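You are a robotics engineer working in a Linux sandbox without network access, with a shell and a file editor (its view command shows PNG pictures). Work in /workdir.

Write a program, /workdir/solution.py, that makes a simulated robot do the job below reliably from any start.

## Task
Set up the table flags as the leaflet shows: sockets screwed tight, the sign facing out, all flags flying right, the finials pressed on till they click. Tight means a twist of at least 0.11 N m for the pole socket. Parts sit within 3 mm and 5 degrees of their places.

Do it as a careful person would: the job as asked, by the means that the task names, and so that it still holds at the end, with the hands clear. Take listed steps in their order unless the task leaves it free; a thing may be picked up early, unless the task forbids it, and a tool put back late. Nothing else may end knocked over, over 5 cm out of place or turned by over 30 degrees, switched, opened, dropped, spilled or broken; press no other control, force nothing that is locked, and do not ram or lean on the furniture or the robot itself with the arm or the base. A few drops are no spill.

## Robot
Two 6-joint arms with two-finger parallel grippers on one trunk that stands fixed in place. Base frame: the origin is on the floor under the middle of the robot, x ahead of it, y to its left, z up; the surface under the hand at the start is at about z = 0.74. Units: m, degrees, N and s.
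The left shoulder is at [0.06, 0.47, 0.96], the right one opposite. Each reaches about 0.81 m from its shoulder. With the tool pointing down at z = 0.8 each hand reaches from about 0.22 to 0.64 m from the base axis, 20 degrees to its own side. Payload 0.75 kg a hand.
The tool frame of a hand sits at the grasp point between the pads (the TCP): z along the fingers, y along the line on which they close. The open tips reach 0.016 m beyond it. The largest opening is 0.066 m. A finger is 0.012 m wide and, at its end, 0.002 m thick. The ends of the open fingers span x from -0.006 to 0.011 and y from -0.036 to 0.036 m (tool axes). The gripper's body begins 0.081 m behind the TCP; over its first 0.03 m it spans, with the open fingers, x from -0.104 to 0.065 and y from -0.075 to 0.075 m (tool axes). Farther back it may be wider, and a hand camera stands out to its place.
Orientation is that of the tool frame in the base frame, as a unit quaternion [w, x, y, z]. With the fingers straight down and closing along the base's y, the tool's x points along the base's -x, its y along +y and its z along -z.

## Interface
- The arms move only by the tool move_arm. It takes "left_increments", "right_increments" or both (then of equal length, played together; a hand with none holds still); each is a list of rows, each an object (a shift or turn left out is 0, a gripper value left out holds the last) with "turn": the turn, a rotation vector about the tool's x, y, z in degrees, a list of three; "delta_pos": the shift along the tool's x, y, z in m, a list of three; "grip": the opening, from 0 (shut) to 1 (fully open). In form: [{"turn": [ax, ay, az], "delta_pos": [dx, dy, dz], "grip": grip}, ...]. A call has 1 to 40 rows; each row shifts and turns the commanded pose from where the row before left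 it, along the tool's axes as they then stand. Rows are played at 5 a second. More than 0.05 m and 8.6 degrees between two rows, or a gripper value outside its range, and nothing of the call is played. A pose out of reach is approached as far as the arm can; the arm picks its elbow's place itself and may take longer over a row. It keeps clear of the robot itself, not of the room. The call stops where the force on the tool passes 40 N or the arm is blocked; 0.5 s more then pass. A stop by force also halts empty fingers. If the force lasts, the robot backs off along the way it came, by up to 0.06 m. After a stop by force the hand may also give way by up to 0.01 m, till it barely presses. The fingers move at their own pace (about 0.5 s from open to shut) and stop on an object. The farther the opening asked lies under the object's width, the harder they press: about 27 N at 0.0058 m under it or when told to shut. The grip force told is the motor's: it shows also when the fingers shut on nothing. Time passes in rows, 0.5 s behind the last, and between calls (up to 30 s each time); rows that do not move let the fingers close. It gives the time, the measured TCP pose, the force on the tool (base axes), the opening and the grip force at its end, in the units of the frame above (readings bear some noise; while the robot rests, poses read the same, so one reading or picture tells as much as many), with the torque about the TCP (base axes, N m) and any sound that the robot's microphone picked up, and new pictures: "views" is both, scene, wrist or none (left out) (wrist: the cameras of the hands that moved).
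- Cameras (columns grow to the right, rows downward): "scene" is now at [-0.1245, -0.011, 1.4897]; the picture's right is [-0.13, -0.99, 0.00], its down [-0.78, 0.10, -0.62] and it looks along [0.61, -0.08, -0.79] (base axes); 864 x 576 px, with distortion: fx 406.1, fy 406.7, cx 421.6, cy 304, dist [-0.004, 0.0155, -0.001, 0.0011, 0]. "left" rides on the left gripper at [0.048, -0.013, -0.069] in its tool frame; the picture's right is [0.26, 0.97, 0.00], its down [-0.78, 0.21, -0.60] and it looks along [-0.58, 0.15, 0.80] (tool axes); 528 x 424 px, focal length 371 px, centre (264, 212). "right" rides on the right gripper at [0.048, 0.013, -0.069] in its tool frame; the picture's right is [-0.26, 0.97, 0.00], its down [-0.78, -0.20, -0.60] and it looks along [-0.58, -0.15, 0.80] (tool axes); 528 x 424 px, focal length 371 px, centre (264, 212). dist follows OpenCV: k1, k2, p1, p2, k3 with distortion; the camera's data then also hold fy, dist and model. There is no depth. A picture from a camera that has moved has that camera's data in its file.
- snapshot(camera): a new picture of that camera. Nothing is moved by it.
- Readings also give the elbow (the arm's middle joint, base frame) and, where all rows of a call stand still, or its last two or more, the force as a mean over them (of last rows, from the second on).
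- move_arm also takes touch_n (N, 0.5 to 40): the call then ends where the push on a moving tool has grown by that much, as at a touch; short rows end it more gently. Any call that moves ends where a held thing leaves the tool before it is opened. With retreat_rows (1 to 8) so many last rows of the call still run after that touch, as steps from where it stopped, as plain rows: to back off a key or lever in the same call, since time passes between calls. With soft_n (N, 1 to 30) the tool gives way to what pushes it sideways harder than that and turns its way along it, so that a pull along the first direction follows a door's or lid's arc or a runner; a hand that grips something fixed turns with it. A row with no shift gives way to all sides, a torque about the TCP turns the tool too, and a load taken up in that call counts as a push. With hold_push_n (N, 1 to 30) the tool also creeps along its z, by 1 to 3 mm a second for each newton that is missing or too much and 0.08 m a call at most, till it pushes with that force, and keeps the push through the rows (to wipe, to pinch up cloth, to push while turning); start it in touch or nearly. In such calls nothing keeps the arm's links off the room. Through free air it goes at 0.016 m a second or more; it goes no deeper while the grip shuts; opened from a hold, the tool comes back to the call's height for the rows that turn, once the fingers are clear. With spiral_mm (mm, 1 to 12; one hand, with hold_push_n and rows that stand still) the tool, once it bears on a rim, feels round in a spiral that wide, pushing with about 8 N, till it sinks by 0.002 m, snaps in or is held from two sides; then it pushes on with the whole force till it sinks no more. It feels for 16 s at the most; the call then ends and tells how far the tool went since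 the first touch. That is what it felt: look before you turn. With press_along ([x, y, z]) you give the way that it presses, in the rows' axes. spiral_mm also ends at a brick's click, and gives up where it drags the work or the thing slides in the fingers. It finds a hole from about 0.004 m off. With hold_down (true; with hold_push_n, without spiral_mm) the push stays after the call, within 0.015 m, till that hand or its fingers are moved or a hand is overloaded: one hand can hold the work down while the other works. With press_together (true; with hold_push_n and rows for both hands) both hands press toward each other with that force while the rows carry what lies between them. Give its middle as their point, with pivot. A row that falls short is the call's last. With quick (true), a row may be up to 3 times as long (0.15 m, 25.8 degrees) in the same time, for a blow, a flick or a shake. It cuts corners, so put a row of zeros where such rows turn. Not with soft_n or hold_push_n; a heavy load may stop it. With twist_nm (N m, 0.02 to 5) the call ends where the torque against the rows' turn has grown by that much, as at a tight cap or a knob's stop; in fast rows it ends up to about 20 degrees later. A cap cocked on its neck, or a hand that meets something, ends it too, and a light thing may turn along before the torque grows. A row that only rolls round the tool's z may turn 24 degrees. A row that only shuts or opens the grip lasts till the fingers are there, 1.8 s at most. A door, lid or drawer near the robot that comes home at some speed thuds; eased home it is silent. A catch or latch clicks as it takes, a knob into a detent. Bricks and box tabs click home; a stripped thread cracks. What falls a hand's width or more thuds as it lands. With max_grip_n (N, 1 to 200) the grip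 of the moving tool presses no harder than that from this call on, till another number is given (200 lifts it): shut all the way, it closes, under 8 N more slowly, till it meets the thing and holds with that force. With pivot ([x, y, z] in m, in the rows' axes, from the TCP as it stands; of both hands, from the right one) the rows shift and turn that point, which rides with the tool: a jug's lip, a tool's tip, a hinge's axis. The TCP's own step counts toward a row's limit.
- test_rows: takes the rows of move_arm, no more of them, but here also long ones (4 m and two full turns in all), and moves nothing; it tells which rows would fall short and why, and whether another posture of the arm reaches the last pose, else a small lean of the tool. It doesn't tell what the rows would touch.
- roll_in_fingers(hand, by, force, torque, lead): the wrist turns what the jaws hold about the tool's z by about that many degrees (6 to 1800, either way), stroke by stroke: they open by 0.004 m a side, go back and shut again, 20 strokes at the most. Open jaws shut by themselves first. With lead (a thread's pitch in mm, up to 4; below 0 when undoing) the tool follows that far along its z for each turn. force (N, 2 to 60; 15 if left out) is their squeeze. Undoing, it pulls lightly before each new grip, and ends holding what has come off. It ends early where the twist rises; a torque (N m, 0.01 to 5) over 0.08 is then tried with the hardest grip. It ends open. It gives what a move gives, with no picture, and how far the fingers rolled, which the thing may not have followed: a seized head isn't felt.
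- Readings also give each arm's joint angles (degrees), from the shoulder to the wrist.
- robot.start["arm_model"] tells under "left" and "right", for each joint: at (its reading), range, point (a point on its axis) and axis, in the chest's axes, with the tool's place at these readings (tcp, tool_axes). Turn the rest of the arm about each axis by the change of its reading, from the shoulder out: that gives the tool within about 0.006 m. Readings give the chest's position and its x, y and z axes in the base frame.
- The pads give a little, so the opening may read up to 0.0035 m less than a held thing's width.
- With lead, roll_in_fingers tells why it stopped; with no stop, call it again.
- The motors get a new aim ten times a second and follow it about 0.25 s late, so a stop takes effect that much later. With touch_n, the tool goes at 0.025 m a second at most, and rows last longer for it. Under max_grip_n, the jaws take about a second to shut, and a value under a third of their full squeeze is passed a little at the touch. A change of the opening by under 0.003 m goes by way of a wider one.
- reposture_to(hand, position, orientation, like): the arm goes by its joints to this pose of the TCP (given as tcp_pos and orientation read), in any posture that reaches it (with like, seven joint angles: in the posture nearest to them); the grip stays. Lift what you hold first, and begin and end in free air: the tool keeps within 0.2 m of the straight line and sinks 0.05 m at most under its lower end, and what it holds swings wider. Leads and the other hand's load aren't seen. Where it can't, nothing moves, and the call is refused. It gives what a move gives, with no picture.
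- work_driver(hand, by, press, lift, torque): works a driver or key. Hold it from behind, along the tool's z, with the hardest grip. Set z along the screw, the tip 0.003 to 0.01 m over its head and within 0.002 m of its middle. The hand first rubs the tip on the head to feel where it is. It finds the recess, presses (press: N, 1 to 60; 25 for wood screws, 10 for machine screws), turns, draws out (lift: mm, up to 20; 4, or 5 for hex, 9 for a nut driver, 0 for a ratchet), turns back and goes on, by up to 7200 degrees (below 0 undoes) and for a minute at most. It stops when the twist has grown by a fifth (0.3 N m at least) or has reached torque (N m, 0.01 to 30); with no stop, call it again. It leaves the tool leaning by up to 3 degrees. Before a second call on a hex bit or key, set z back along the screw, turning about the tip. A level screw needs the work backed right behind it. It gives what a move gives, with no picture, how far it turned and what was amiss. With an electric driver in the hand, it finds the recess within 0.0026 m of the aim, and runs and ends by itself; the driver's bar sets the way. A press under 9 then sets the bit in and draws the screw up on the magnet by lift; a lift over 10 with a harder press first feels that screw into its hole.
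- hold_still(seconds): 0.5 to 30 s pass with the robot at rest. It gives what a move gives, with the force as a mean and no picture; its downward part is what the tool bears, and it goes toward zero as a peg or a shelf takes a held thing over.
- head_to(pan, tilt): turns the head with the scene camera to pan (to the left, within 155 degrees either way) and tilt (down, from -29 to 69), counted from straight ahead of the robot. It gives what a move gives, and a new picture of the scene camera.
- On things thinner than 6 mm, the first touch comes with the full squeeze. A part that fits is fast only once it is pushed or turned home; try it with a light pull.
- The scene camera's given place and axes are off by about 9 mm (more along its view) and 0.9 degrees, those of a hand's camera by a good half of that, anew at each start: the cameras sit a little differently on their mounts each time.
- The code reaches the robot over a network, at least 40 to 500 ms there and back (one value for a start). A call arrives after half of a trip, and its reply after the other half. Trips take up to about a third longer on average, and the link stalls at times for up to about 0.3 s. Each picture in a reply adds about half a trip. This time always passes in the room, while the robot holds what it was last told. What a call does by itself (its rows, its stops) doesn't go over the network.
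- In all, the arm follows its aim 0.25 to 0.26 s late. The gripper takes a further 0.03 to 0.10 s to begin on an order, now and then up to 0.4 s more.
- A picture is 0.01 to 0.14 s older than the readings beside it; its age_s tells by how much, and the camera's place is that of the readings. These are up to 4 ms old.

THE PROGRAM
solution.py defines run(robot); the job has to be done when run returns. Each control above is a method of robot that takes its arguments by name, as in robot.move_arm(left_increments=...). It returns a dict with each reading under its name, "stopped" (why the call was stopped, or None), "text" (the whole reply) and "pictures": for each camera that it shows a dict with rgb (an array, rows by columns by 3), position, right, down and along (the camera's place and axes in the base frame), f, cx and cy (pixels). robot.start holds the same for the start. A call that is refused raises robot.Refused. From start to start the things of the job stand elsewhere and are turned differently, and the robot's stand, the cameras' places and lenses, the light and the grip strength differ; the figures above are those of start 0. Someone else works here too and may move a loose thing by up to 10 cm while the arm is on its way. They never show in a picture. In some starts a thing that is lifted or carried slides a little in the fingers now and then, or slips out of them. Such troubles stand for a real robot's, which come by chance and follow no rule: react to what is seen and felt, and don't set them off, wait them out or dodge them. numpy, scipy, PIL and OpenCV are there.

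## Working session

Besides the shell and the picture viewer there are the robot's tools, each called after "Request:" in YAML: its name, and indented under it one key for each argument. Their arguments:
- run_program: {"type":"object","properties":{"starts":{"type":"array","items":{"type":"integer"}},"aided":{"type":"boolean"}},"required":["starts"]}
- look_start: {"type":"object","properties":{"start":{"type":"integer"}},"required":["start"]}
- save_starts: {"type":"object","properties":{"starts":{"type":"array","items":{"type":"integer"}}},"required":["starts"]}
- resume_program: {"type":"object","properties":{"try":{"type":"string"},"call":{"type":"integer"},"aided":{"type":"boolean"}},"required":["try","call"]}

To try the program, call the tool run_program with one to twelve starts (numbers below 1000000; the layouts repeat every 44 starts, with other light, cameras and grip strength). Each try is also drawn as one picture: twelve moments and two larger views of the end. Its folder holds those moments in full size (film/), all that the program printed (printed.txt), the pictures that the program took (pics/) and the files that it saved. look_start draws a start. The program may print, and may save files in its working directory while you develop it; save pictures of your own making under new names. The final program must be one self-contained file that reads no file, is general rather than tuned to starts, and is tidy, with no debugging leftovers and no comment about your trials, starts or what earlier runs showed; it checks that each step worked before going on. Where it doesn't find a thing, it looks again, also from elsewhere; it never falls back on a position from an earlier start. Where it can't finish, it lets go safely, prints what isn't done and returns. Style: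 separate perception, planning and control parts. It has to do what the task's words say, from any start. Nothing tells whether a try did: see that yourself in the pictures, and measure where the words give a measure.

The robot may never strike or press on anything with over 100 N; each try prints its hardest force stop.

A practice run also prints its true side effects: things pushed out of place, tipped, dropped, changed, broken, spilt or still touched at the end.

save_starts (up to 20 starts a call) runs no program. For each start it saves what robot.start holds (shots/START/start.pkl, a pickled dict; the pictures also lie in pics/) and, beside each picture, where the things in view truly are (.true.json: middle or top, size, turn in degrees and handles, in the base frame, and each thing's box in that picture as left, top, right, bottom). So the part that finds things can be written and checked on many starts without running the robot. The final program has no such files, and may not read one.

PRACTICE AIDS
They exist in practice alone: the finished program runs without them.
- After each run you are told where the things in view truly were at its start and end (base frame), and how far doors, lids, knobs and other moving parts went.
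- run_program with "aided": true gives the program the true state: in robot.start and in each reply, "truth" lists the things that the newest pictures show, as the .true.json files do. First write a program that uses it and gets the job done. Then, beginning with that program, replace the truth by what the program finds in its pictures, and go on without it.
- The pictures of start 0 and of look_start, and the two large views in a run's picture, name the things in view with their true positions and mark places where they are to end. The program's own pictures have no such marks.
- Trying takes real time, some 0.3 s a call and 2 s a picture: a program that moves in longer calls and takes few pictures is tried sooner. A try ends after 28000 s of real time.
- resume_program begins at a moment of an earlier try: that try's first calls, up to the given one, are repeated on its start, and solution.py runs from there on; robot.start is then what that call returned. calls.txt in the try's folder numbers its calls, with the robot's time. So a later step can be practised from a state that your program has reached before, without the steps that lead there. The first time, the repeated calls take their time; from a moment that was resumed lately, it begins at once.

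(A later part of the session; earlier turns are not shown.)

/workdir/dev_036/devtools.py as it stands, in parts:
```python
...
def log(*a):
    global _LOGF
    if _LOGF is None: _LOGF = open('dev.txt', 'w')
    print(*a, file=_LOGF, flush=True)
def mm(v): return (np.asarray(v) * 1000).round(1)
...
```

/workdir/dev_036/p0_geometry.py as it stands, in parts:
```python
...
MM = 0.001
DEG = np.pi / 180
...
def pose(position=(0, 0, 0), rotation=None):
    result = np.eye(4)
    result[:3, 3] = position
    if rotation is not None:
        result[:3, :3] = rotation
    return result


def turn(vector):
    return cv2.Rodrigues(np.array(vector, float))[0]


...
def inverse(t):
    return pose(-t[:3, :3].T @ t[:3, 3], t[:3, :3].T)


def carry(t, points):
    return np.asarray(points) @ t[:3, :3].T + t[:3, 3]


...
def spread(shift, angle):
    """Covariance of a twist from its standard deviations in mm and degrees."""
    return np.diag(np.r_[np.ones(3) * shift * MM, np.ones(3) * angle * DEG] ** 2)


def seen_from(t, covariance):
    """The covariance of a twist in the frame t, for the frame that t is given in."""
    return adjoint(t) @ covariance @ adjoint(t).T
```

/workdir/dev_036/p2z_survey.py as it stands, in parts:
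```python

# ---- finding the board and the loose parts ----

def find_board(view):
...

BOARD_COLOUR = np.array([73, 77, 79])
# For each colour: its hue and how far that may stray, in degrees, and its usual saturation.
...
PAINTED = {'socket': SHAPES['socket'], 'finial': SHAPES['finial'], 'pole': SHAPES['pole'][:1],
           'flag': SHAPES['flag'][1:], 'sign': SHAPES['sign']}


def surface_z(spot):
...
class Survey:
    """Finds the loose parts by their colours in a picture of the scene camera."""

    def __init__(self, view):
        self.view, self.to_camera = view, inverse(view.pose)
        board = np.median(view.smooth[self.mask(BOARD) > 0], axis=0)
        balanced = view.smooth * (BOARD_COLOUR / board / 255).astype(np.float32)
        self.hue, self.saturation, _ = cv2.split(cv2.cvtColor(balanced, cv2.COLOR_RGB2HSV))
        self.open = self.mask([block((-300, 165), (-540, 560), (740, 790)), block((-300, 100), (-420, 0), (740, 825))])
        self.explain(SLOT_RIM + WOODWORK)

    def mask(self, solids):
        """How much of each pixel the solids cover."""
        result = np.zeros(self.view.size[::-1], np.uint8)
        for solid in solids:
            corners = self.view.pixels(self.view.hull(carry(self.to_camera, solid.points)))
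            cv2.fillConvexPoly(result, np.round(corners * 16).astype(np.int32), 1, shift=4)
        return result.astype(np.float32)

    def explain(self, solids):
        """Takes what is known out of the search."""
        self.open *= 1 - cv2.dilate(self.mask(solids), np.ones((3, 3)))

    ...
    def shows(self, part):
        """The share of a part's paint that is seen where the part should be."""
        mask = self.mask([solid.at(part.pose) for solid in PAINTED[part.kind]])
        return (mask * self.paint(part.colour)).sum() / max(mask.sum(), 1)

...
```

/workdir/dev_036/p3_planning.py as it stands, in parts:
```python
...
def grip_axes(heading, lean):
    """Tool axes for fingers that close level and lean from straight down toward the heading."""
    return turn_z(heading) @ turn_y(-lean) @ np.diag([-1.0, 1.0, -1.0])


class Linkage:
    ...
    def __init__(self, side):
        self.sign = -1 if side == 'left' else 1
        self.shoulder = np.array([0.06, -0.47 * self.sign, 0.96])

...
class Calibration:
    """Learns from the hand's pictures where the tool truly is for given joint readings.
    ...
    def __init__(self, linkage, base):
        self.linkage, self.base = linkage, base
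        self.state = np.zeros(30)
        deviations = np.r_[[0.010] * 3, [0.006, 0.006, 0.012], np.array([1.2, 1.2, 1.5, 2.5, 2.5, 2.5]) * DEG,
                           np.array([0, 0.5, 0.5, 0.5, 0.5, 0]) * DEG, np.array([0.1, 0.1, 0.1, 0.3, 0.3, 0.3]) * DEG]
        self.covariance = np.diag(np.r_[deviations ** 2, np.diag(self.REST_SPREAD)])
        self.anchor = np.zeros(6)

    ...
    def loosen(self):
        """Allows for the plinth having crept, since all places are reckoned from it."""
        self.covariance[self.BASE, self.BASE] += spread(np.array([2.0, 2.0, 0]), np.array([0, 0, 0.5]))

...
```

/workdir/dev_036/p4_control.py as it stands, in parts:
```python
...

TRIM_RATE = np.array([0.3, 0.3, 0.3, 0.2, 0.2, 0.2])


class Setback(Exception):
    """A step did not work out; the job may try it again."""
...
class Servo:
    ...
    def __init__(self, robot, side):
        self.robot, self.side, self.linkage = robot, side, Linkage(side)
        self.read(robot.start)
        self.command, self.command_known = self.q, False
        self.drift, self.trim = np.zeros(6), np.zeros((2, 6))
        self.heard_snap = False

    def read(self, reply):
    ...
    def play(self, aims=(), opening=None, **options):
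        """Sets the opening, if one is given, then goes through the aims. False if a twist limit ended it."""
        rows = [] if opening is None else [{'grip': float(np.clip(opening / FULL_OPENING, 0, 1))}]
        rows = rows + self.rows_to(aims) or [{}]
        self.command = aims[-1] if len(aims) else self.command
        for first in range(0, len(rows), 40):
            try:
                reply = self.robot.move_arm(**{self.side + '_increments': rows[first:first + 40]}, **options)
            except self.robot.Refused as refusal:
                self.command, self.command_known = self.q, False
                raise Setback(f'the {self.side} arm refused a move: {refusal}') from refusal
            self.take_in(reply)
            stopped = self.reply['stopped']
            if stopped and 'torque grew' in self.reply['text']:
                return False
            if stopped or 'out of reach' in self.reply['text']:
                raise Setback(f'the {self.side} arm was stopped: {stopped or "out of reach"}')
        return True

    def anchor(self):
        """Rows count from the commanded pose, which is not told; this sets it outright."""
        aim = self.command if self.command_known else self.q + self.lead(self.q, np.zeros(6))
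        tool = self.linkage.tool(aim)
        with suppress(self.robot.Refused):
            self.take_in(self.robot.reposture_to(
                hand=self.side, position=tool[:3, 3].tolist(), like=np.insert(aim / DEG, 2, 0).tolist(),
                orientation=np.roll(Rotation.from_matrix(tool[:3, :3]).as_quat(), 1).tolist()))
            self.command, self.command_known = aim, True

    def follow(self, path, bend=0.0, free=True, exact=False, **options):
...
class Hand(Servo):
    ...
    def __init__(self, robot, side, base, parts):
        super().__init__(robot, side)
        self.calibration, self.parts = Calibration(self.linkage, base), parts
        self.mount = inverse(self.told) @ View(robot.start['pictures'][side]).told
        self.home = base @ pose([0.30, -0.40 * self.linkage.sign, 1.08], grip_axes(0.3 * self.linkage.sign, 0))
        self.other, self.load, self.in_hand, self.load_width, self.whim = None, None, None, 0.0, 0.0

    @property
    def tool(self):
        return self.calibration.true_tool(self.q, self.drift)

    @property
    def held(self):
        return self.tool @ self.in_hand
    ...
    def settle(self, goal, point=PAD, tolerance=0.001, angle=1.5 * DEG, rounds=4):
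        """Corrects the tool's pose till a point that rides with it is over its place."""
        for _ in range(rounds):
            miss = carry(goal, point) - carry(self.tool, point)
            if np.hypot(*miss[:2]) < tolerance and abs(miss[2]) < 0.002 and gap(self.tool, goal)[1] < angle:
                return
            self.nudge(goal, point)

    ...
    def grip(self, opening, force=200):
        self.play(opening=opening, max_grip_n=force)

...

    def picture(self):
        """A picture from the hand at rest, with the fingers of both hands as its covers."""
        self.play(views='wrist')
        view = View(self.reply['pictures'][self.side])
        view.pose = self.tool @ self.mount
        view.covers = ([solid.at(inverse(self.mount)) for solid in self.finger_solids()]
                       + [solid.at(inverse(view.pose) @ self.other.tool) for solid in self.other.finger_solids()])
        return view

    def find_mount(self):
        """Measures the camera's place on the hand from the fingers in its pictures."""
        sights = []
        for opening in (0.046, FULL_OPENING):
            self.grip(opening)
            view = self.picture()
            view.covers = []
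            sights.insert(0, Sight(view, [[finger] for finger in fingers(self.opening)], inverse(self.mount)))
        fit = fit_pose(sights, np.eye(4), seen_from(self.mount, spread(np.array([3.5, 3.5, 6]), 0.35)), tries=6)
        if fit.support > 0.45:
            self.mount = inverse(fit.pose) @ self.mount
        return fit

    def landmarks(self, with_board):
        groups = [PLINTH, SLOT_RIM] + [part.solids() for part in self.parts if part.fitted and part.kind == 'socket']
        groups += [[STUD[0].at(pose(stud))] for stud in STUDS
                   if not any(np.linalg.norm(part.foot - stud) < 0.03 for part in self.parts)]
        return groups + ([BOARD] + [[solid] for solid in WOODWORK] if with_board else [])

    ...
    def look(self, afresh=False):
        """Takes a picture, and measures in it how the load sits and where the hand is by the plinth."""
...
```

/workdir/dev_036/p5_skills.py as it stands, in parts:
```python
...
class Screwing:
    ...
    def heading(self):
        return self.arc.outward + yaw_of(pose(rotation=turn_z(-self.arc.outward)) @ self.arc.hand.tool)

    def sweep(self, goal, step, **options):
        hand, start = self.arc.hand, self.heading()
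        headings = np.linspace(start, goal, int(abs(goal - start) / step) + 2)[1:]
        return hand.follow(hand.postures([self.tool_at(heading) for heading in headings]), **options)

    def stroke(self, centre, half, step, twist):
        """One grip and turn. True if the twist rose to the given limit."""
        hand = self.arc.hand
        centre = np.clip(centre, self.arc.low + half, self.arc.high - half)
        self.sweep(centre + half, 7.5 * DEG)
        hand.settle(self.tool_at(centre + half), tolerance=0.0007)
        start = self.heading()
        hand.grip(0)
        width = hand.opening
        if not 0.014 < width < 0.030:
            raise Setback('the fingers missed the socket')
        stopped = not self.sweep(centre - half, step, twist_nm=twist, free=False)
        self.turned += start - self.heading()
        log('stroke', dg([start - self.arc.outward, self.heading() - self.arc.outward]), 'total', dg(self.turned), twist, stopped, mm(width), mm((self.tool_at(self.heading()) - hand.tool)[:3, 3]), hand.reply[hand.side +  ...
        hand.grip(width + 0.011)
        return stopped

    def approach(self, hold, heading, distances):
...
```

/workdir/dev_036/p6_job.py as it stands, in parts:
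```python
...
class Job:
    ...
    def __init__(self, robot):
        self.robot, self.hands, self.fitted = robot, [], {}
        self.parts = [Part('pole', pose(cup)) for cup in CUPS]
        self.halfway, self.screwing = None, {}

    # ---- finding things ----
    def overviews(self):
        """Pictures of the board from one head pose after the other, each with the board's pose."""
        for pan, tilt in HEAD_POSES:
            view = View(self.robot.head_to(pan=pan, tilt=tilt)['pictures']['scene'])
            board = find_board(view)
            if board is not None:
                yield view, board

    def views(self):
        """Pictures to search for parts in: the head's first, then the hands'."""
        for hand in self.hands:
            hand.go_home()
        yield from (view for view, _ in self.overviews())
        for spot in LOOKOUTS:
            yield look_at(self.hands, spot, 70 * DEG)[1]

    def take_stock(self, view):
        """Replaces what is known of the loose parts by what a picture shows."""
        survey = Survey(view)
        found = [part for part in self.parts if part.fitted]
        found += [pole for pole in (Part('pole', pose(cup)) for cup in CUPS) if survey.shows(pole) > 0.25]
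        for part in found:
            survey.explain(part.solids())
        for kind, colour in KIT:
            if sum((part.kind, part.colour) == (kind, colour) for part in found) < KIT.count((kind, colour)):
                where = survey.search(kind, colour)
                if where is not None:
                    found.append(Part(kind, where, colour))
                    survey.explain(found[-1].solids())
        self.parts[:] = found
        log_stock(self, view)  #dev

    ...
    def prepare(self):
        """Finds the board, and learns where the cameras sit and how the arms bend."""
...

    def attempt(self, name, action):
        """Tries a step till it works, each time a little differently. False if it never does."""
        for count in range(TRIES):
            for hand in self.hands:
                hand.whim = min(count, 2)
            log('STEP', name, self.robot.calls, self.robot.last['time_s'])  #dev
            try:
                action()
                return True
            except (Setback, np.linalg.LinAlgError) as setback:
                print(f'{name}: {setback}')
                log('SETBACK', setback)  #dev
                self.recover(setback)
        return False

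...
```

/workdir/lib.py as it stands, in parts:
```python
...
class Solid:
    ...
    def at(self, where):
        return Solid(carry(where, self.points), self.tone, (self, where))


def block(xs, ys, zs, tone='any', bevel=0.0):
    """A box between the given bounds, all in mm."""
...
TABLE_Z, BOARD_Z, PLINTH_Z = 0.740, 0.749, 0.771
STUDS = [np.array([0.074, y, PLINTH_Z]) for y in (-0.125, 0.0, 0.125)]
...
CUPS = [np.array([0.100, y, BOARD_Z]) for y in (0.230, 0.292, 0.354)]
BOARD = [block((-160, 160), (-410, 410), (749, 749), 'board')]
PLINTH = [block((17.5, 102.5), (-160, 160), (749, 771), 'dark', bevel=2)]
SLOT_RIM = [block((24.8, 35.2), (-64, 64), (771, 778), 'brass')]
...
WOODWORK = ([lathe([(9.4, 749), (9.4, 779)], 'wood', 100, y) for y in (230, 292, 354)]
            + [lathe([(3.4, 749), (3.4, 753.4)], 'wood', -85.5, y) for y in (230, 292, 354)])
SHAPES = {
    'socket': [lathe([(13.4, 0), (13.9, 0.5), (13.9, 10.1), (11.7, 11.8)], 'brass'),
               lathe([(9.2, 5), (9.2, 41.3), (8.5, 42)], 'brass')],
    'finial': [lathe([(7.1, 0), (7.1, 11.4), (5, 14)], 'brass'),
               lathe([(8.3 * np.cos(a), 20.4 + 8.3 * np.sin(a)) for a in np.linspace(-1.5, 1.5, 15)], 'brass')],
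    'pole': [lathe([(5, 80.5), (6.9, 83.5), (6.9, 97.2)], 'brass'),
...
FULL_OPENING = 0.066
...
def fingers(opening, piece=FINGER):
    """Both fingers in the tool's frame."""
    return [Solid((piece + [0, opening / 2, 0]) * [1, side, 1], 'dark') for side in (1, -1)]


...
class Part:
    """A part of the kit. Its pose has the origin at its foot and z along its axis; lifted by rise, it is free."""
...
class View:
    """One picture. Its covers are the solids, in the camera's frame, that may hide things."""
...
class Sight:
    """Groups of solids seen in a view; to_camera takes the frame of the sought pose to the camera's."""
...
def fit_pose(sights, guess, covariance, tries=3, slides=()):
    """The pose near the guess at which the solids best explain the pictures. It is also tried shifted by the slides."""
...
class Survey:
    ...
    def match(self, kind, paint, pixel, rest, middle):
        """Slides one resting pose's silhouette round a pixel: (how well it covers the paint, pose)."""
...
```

```bash
cd /workdir && ls -d runs/*/ | wc -l; cat runs/0{28,29,30,31,32,33,34,35,36,37}_*/printed.txt | sed -E 's/(left|right|middle) //g' | cut -c1-110 | sort | uniq -c | sort -rn | head -30; grep -l "not where" runs/*/printed.txt | tr '\n' ' '; python3 - <<'EOF'
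import glob,re
import numpy as np
v=[]
for f in glob.glob('/workdir/runs/035_*/dev.txt'):
    for l in open(f):
        m=re.match(r'stroke \[.*?\] total \S+ (\S+) \S+ \S+ \[(.*?)\]',l)
        if m: v.append([float(m[1]),np.hypot(*map(float,m[2].split()[:2]))])
v=np.array(v)
for t in (.1,.15): print(t,(v[:,0]==t).sum(),np.percentile(v[v[:,0]==t,1],[50,90,97,99,100]))
EOF
```

```text
126
     23 The table flags are set up.
     16 again: the pole is not where it was
     11 again: neither hand can bring the pole to its place
      9 screwing the socket tight: the fingers missed the socket
      9 putting the flag on: the flag does not go onto the pole
      8 putting the socket on: the socket slipped out of the hand
      6 putting the socket on: the socket is not where it was
      6 held again
      5 screwing the socket tight: the hand has no free way
      5 putting the sign in: no sign is to be found
      5 pressing the finial on: neither hand can bring the finial to its place
      4 putting the flag on: neither hand can bring the flag to its place
      3 pressing the finial on: the finial does not go onto the mast
      3 pressing the finial on: the fingers missed the finial
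      3 pressing the finial on: no finial is to be found
      2 putting the sign in: the sign does not go onto the slot
      2 putting the sign in: the sign did not stay on the slot
      2 putting the pole in: the pole is not where it was
      2 pressing the finial on: the finial is not where it was
      2 FAILED screwing the socket tight
      2 FAILED putting the sign in
      1 setting the flags to fly right: the fingers missed the finial
      1 setting the flag right: neither hand can turn the flag
      1 screwing the socket tight: the arm was stopped: stopped in row 16 (hand): the held thing the tool; the command
      1 putting the socket on: the socket does not go onto the stud
      1 putting the sign in: the sign did not come along
      1 putting the sign in: the arm was stopped: stopped in row 16 (hand): the force on the tool passed its limit at 
      1 putting the sign in: the arm was stopped: out of reach
      1 putting the pole in: the pole does not go onto the socket
      1 putting the pole in: the hand was stopped on its way: stopped in row 2 (hand): the force on the tool passed it
runs/017_start6/printed.txt runs/028_start14/printed.txt runs/028_start5/printed.txt runs/031_start48/printed.txt runs/031_start86/printed.txt runs/032_start57/printed.txt runs/033_start0/printed.txt runs/033_start1/printed.txt runs/033_start27/printed.txt runs/033_start6/printed.txt runs/033_start9/printed.txt runs/035_start88/printed.txt runs/036_start472/printed.txt runs/037_start921/printed.txt 0.1 297 [0.8        2.17523334 3.14075813 3.38525452 4.03608721]
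0.15 203 [0.60827625 1.55558112 3.29095093 4.30022757 6.26498204]
```

```bash
cd /workdir && diff -r dev dev_036 && python3 - <<'EOF'
def sub(path, old, new):
    s = open(path).read(); assert s.count(old) == 1, (path, old, s.count(old)); open(path, 'w').write(s.replace(old, new))
c = 'dev/p4_control.py'
sub(c, """TRIM_RATE = np.array([0.3, 0.3, 0.3, 0.2, 0.2, 0.2])
""", """TRIM_RATE = np.array([0.3, 0.3, 0.3, 0.2, 0.2, 0.2])
# The rows' small errors add up, so the commanded pose is only well known for so many of them.
ROWS_TRUSTED = 40
""")
sub(c, "        self.command, self.command_known = self.q, False\n        self.drift,", "        self.command, self.command_known, self.rows_played = self.q, False, 0\n        self.drift,")
sub(c, "        self.command = aims[-1] if len(aims) else self.command\n", "        self.command = aims[-1] if len(aims) else self.command\n        self.rows_played += len(rows)\n")
sub(c, "            self.command, self.command_known = aim, True\n", "            self.command, self.command_known, self.rows_played = aim, True, 0\n")
sub(c, """        \"\"\"Corrects the tool's pose till a point that rides with it is over its place.\"\"\"
""", """        \"\"\"Corrects the tool's pose till a point that rides with it is over its place.\"\"\"
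        if self.rows_played > ROWS_TRUSTED:
            self.anchor()
""")
sub(c, """        self.home = base @ pose([0.30, -0.40 * self.linkage.sign, 1.08], grip_axes(0.3 * self.linkage.sign, 0))
        self.other, self.load, self.in_hand, self.load_width, self.whim = None, None, None, 0.0, 0.0
""", """        self.other, self.load, self.in_hand, self.load_width, self.whim = None, None, None, 0.0, 0.0
        self.board = np.eye(4)

    @property
    def home(self):
        sign = self.linkage.sign
        return self.calibration.base @ pose([0.30, -0.40 * sign, 1.08], grip_axes(0.3 * sign, 0))
""")
sub(c, """        sights = []
        for opening in (0.046, FULL_OPENING):
            self.grip(opening)
            view = self.picture()
            view.covers = []
            sights.insert(0, Sight(view, [[finger] for finger in fingers(self.opening)], inverse(self.mount)))
        fit = fit_pose(sights, np.eye(4), seen_from(self.mount, spread(np.array([3.5, 3.5, 6]), 0.35)), tries=6)
        if fit.support > 0.45:
            self.mount = inverse(fit.pose) @ self.mount
        return fit
""", """        shots = []
        for opening in (0.046, FULL_OPENING):
            self.grip(opening)
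            shots.insert(0, (View(self.picture_data()), self.opening))
        fit = fit_mount(shots, self.mount)
        if fit.support > 0.45:
            self.mount = fit.pose
        return fit
""")
sub(c, """    def picture(self):
        \"\"\"A picture from the hand at rest, with the fingers of both hands as its covers.\"\"\"
        self.play(views='wrist')
        view = View(self.reply['pictures'][self.side])
""", """    def bare_picture(self):
        self.play(views='wrist')
        return View(self.reply['pictures'][self.side])

    def picture(self):
        \"\"\"A picture from the hand at rest, with the fingers of both hands as its covers.\"\"\"
        view = self.bare_picture()
""")
sub(c, "View(self.picture_data())", "self.bare_picture()")
sub(c, "        return groups + ([BOARD] + [[solid] for solid in WOODWORK] if with_board else [])", "        return groups + [[solid.at(self.board)] for solid in BOARD + WOODWORK if with_board]")

s = 'dev/p2z_survey.py'
sub(s, """# ---- finding the board and the loose parts ----
""", """# ---- finding a hand camera's place, the board and the loose parts ----

def fit_mount(shots, guess):
    \"\"\"A camera's pose on its hand, from (view, opening) pairs that show the fingers. Its depth is known least.\"\"\"
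    def tried(mount):
        sights = [Sight(view, [[finger] for finger in fingers(opening)], inverse(mount)) for view, opening in shots]
        fit = fit_pose(sights, np.eye(4), seen_from(mount, spread(np.array([3.5, 3.5, 6]), 0.35)), tries=6)
        return replace(fit, pose=inverse(fit.pose) @ mount)

    return max((tried(guess @ pose([0, 0, depth * MM])) for depth in (0, -9, 9, -18, 18)), key=lambda fit: fit.score)

""")
sub(s, """BOARD_COLOUR = np.array""", """def find_shove(view):
    \"\"\"How the plinth has slid and turned from where it should stand in a view, or None if it hardly has.\"\"\"
    doubt = seen_from(pose([0.06, 0, BOARD_Z]), spread(np.array([15, 15, 0.01]), np.array([0.001, 0.001, 5])))
    fit = fit_pose([Sight(view, [PLINTH, SLOT_RIM], inverse(view.pose))], np.eye(4), doubt, tries=6)
    log('  shove %.2f' % fit.support, mm(carry(fit.pose, np.array(STUDS)) - STUDS).tolist())  #dev
    if fit.support > 0.55 and max(np.linalg.norm(carry(fit.pose, stud) - stud) for stud in STUDS) > 0.006:
        return fit.pose
    return None


BOARD_COLOUR = np.array""")
sub(s, """    def __init__(self, view):
        self.view, self.to_camera = view, inverse(view.pose)
        board = np.median(view.smooth[self.mask(BOARD) > 0], axis=0)
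        balanced = view.smooth * (BOARD_COLOUR / board / 255).astype(np.float32)
        self.hue, self.saturation, _ = cv2.split(cv2.cvtColor(balanced, cv2.COLOR_RGB2HSV))
        self.open = self.mask([block((-300, 165), (-540, 560), (740, 790)), block((-300, 100), (-420, 0), (740, 825))])
        self.explain(SLOT_RIM + WOODWORK)
""", """    def __init__(self, view, board):
        self.view, self.to_camera = view, inverse(view.pose)
        grey = np.median(view.smooth[self.mask([BOARD[0].at(board)]) > 0], axis=0)
        balanced = view.smooth * (BOARD_COLOUR / grey / 255).astype(np.float32)
        self.hue, self.saturation, _ = cv2.split(cv2.cvtColor(balanced, cv2.COLOR_RGB2HSV))
        self.open = self.mask([solid.at(board) for solid in SEARCHED])
        self.explain(SLOT_RIM + [solid.at(board) for solid in WOODWORK])
""")
sub(s, """           'flag': SHAPES['flag'][1:], 'sign': SHAPES['sign']}
""", """           'flag': SHAPES['flag'][1:], 'sign': SHAPES['sign']}
SEARCHED = [block((-300, 165), (-540, 560), (740, 790)), block((-300, 100), (-420, 0), (740, 825))]
""")

k = 'dev/p5_skills.py'
sub(k, """        start = self.heading()
        hand.grip(0)
""", """        start, axis = self.heading(), carry(hand.tool, self.hold.in_hand[:3, 3])
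        hand.grip(0)
""")
sub(k, """        hand.grip(width + 0.011)
        return stopped
""", """        dragged = np.hypot(*(carry(hand.tool, self.hold.in_hand[:3, 3]) - axis)[:2]) > 0.0025
        hand.grip(width + 0.011)
        if dragged:
            log('dragged')  #dev
            self.sweep(centre, 7.5 * DEG)
            hand.calibration.loosen()
            hand.look()
        return stopped
""")
sub(k, '''"""One grip and turn. True if the twist rose to the given limit."""''', '''"""One grip and turn; True if the twist rose to the limit. A hand that strays may drag the plinth along."""''')

j = 'dev/p6_job.py'
sub(j, "        self.halfway, self.screwing = None, {}\n", "        self.board, self.halfway, self.screwing = np.eye(4), None, {}\n")
sub(j, """            if board is not None:
                yield view, board
""", """            if board is not None:
                view.pose = self.board @ view.pose
                yield view, board
""")
sub(j, "survey = Survey(view)", "survey = Survey(view, self.board)")
sub(j, "(Part('pole', pose(cup)) for cup in CUPS) if survey.shows(pole) > 0.25]", "(Part('pole', self.board @ pose(cup)) for cup in CUPS) if survey.shows(pole) > 0.25]")
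sub(j, """    def attempt(self, name, action):""", """    def follow_plinth(self):
        \"\"\"If the plinth has been shoved, the frame goes with it, and the hands take their bearings anew.\"\"\"
        if not self.hands or any(hand.load for hand in self.hands):
            return
        shove = find_shove(next(self.views()))
        if shove is not None:
            self.board = inverse(shove) @ self.board
            for hand in self.hands:
                hand.board = self.board
                hand.calibration = Calibration(hand.linkage, inverse(shove) @ hand.calibration.base)
            self.prepare()

    def attempt(self, name, action):""")
sub(j, """            try:
                action()
""", """            try:
                if count:
                    self.follow_plinth()
                action()
""")
EOF
head -12 dev/p0_geometry.py; sed -n 160,235p dev/p3_planning.py; sed -n '/^# ---- how to carry a part/,$p' dev/p3z_grasps.py; ./build.sh && awk 'length>120' solution.py
```

```text
"""Sets up the table flags: sockets, sign, poles, flags and finials, in the leaflet's order.

Parts of the file: geometry, the kit's shapes, perception, planning, control, the job.
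Poses are 4 x 4 matrices in the board's frame: its origin is on the floor under the middle
of the board, x runs away from the robot, y to the left and z up. Lengths are in metres.
"""
import re
from contextlib import suppress
from copy import copy
from dataclasses import dataclass, replace
from functools import cached_property, partial
from itertools import groupby, product, takewhile
    beyond = [(55 - elbow) / 20, (34 - elbow) / 6, (elbow - 145) / 15, (forearm - 90) / 50,
              (30 - wrist) / 15, (11 - wrist) / 1.5, (wrist - 95) / 20, (roll - 120) / 35]
    return np.sum(np.maximum(beyond, 0) ** 2) + 0.05 * (q[3] ** 2 + q[5] ** 2)


def crowding(clearance):
    return np.inf if clearance < 0.001 else 3 * max(0, 1 - clearance / 0.012) ** 2


class Space:
    """Tells which postures and ways are free for one arm, with its hand and load as given.

    Whim adds chance to the costs, so that a step that has failed is tried in another way.
    """
    chance = np.random.default_rng(0)

    def __init__(self, calibration, moving, obstacles, whim=0.0):
        self.calibration, self.moving, self.obstacles, self.whim = calibration, moving, obstacles, whim
        self.boxes = np.r_[FURNITURE, [ROBOT_DECK + calibration.base[:3, 3]]]

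    def posture(self, tool):
        """Joint readings for a tool pose, or None if it is out of range or near the wrist's dead point."""
        q = self.calibration.joints(tool)
        if q is None or (q < JOINT_LOW).any() or (q > JOINT_HIGH).any() or q[4] < 6 * DEG:
            return None
        return q

    def spheres(self, q):
        tool = self.calibration.true_tool(q, 0.0)
        nominal, joints, _ = self.calibration.linkage.chain(q)
        elbow, wrist = carry(tool @ inverse(nominal), joints[2:4])
        return np.r_[carry_beads(tool, self.moving), np.c_[np.linspace(wrist, elbow, 7), np.full(7, 0.035)]]

    def clearance(self, q):
        return self.room(self.spheres(q))

    def room(self, spheres):
        centres, radii = spheres[:, :3], spheres[:, 3:]
        beyond = np.maximum(self.boxes[:, 0] - centres[:, None], centres[:, None] - self.boxes[:, 1])
        to_boxes = np.linalg.norm(np.maximum(beyond, 0), axis=-1) + np.minimum(beyond.max(-1), 0)
        to_beads = cdist(centres, self.obstacles[:, :3]) - self.obstacles[:, 3]
        return min((to_boxes - radii).min(), (to_beads - radii).min())

    def easiest(self, choices, dislike=lambda run: 0.0, keep=0.0):
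        """Of several runs of tool poses, the one with the most ease and room beyond keep: (cost, run)."""
        rated = []
        for run in choices:
            postures = list(takewhile(lambda q: q is not None, map(self.posture, run)))
            if len(postures) == len(run):
                cost = max(map(strain, postures)) + dislike(run) + self.whim * self.chance.random()
                rated.append((cost, postures, run))
        best = np.inf, None
        for cost, postures, run in sorted(rated, key=lambda entry: entry[0]):
            if cost < best[0]:
                cost += crowding(min(map(self.clearance, postures)) - keep)
                best = min(best, (cost, run), key=lambda entry: entry[0])
        return best

    def steps(self, start, goal, length, angle):
        """Evenly spaced postures from start to goal, without the start."""
        linkage = self.calibration.linkage
        sweep = [linkage.tool(q) for q in np.linspace(start, goal, 7)]
        shift, swing = 6 * np.max([gap(a, b) for a, b in zip(sweep, sweep[1:])], axis=0)
        count = int(max(shift / length, swing / angle, np.abs(goal - start).max() / (1.5 * angle))) + 1
        return list(np.linspace(start, goal, count + 1)[1:])

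    def route(self, start, goal, margin=0.02):
        """Postures to pass on the way from start to goal, the goal included, or None."""
        ends = [(self.calibration.true_tool(q, 0.0), self.clearance(q)) for q in (start, goal)]
        known = {}

        def free(a, b):
            key = (a.tobytes(), b.tobytes())
            if key not in known:
                known[key] = all(self.clearance(q) > needed(q) for q in self.steps(a, b, 0.012, 5 * DEG))
            return known[key]
# ---- how to carry a part ----

# Once a part is held, a way may pass this much closer to things than a plan would.
LENIENCE = 0.003


@dataclass
class Carry:
    """How a part gets to its place: the hand that takes it and, if it must be gripped anew, where and how."""
    cost: float = np.inf
    hand: object = None
    hold: Grasp = None
    station: np.ndarray = None
    next_holds: dict = None


def stations(part, base, parts, lying=False):
    """Poses between the two arms at which a part can be gripped anew: on the board, or in the air."""
    middle = base[1, 3]
    if part.kind not in SET_DOWN:
        yaws = (0,) if part.kind in ROUND else (-20, 0, 20)
        return [pose([base[0, 3] + x, middle + y, 0.86], turn_z(yaw * DEG))
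                for x, y, yaw in product((0.24, 0.30), (-0.06, 0, 0.06), yaws)]
    spots = [np.array([x, middle + y, BOARD_Z])
             for x, y in product((-0.125, -0.085, -0.045), (-0.1, -0.05, 0, 0.05, 0.1, 0.2))]
    others = np.concatenate([FIXED_BEADS] + [other.beads() for other in parts if other is not part])
    spots = [spot for spot in spots if cdist([spot], others[:, :3]).min() > 0.045]
    if lying:
        return [shifted(rest, spot) for spot in spots[::2] for rest, _ in resting_poses(part.kind)[1::2]]
    return [pose(spot) for spot in spots]


def grasp_costs(space, kind, grasps, where, rise):
    """The cost of each grasp that can take or leave a part at this pose."""
    costs = {hold: visit(space, kind, where, rise, hold.in_hand)[0] for hold in grasps}
    return {hold: cost for hold, cost in costs.items() if np.isfinite(cost)}


def best_grasp(space, kind, costs, where, rise):
    """Of grasps with their costs so far, the best that also serves at this pose: (cost, grasp, tool pose)."""
    best = np.inf, None, None
    for hold in sorted(costs, key=lambda hold: costs[hold] + hold.cost):
        if costs[hold] + hold.cost < best[0]:
            cost, tool, _ = visit(space, kind, where, rise, hold.in_hand)
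            best = min(best, (costs[hold] + hold.cost + cost, hold, tool), key=lambda entry: entry[0])
    return best


def taking_space(taker, part, giver_spheres):
    """The room for a hand that takes a part from the other one, with its fingers open and shut."""
    space = taker.space(OPENING[part.kind], ignore=[part, taker.other], also=giver_spheres)
    space.moving = np.r_[space.moving, hand_beads(WIDTH[part.kind])[:2 * len(FINGER_BEADS)]]
    return space


def plan_passing(part, giver, taker, next_holds, extra, limit, lying=False):
    """The easiest way, costing under limit, for the giver to bring a part to where the taker gets a next hold."""
    kind, best = part.kind, Carry(limit)
    least = extra + min((cost + hold.cost for hold, cost in next_holds.items()), default=np.inf)
    if least >= limit or taker.load is part and taker is not giver:
        return Carry()
    space, lift = giver.space(OPENING[kind], ignore=[part, giver.other]), LIFT if kind in SET_DOWN else 0.0
    if giver.load is part:
        picks = {Grasp(giver.in_hand, 0.0): 0.0}
    else:
        picks = grasp_costs(space, kind, PASSING_GRASPS[kind], part.pose, part.rise)
    for station in stations(part, giver.calibration.base, giver.parts, lying):
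        first, hold, tool = best_grasp(space, kind, picks, station, lift)
        if first + least < best.cost:
            there = [] if kind in SET_DOWN else [giver.spheres(tool), giver.spheres(backed(tool))]
            second = best_grasp(taking_space(taker, part, there), kind, next_holds, station, lift)[0]
            best = min(best, Carry(first + extra + second, giver, hold, station, next_holds), key=lambda way: way.cost)
    return best if best.hand else Carry()


def plan_carry(hands, part, seat, rise):
    """The easiest way to bring a part, loose or held, to a seat that it goes down into from rise above."""
    kind, best = part.kind, Carry()
    holder = next((hand for hand in hands if hand.load is part), None)
    spaces = {hand: hand.space(OPENING[kind], ignore=[part, hand.other]) for hand in hands}
    if holder and not on_cloth(kind, holder.in_hand):
        if np.isfinite(visit(spaces[holder], kind, seat, rise, holder.in_hand, -LENIENCE)[0]):
            return Carry(0.0, holder)
    fits = {hand: grasp_costs(spaces[hand], kind, FITTING_GRASPS[kind], seat, rise) for hand in hands}
    for hand in [] if holder else hands:
        cost, hold, _ = best_grasp(spaces[hand], kind, fits[hand], part.pose, part.rise)
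        best = min(best, Carry(cost, hand, hold), key=lambda way: way.cost)
    pairs = [(giver, taker) for giver, taker in product(hands, hands) if giver is not taker or kind in SET_DOWN]
    detours = [(giver, taker, fits[taker], 2.0, False) for giver, taker in pairs]
    if kind in SET_DOWN and not part.upright:
        detours += [(giver, taker, fits[taker], 4.0, True) for giver, taker in pairs]
    if kind not in SET_DOWN and holder:
        any_hold = dict.fromkeys(FITTING_GRASPS[kind] + PASSING_GRASPS[kind], 0.0)
        detours += [(holder, holder.other, any_hold, 30.0, False)]
    for giver, taker, next_holds, extra, lying in detours:
        detour = plan_passing(part, giver, taker, next_holds, extra, best.cost, lying)
        best = min(best, detour, key=lambda way: way.cost)
    return best


def plan_swing(hands, finial):
    """The hand and tool pose with which a seated finial is best gripped."""
    best, holds = (np.inf, None, None), dict.fromkeys(FITTING_GRASPS['finial'], 0.0)
    for hand in hands:
        space = hand.space(OPENING['finial'], ignore=[finial, hand.other])
        cost, _, tool = best_grasp(space, 'finial', holds, finial.pose, 0.0)
        best = min(best, (cost, hand, tool), key=lambda entry: entry[0])
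    return best[1:]
```

```bash
cd /workdir && ls && cat build.sh && wc -l dev/*.py
```

```text
__pycache__
base.py
build.sh
desync.py
dev
dev_028
dev_031
dev_032
dev_035
dev_036
drag.py
eng.py
ev.py
f472.py
fing.py
fing2.py
fing3.py
full.py
geo1.py
geo2.py
geo3.py
kin.py
last.sh
lib.py
m472.py
mfit.py
mont.py
mstab.py
mtold.py
off.py
ov.py
pics
rec.py
runs
s1.txt
s2.txt
seq.py
seq2.py
shots
solution.py
solution_036.txt
st.py
start0
sub.py
summ.sh
sweep.py
t.out
t.py
t1.txt
t2.py
t2.txt
t_fl.py
t_side.py
t_tri.py
tools_list.py
v
yaws.py
#!/bin/bash
# build.sh [devtail...]: joins the parts into solution.py; lines ending in #dev are dropped from the clean build
cd /workdir; cat $(LC_ALL=C ls dev/p[0-8]*.py) > full.py; grep -v '#dev$' full.py > lib.py
if [ -n "$1" ]; then cat full.py dev/devtools.py "$@" > solution.py; else cp lib.py solution.py; fi
python3 -c "import ast;ast.parse(open('solution.py').read());ast.parse(open('lib.py').read())"
    63 dev/devtools.py
   105 dev/p0_geometry.py
   142 dev/p1_kit.py
   302 dev/p2_perception.py
   162 dev/p2z_survey.py
   252 dev/p3_planning.py
   302 dev/p3z_grasps.py
   315 dev/p4_control.py
   488 dev/p5_skills.py
   271 dev/p6_job.py
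    69 dev/x1.py
    15 dev/x10.py
    15 dev/x11.py
    23 dev/x12.py
    22 dev/x13.py
    23 dev/x14.py
    26 dev/x2.py
    17 dev/x3.py
    51 dev/x4.py
    25 dev/x5.py
    16 dev/x6.py
    22 dev/x7.py
    16 dev/x8.py
    29 dev/x9.py
     5 dev/xall.py
    98 dev/xbase.py
  2874 total
```

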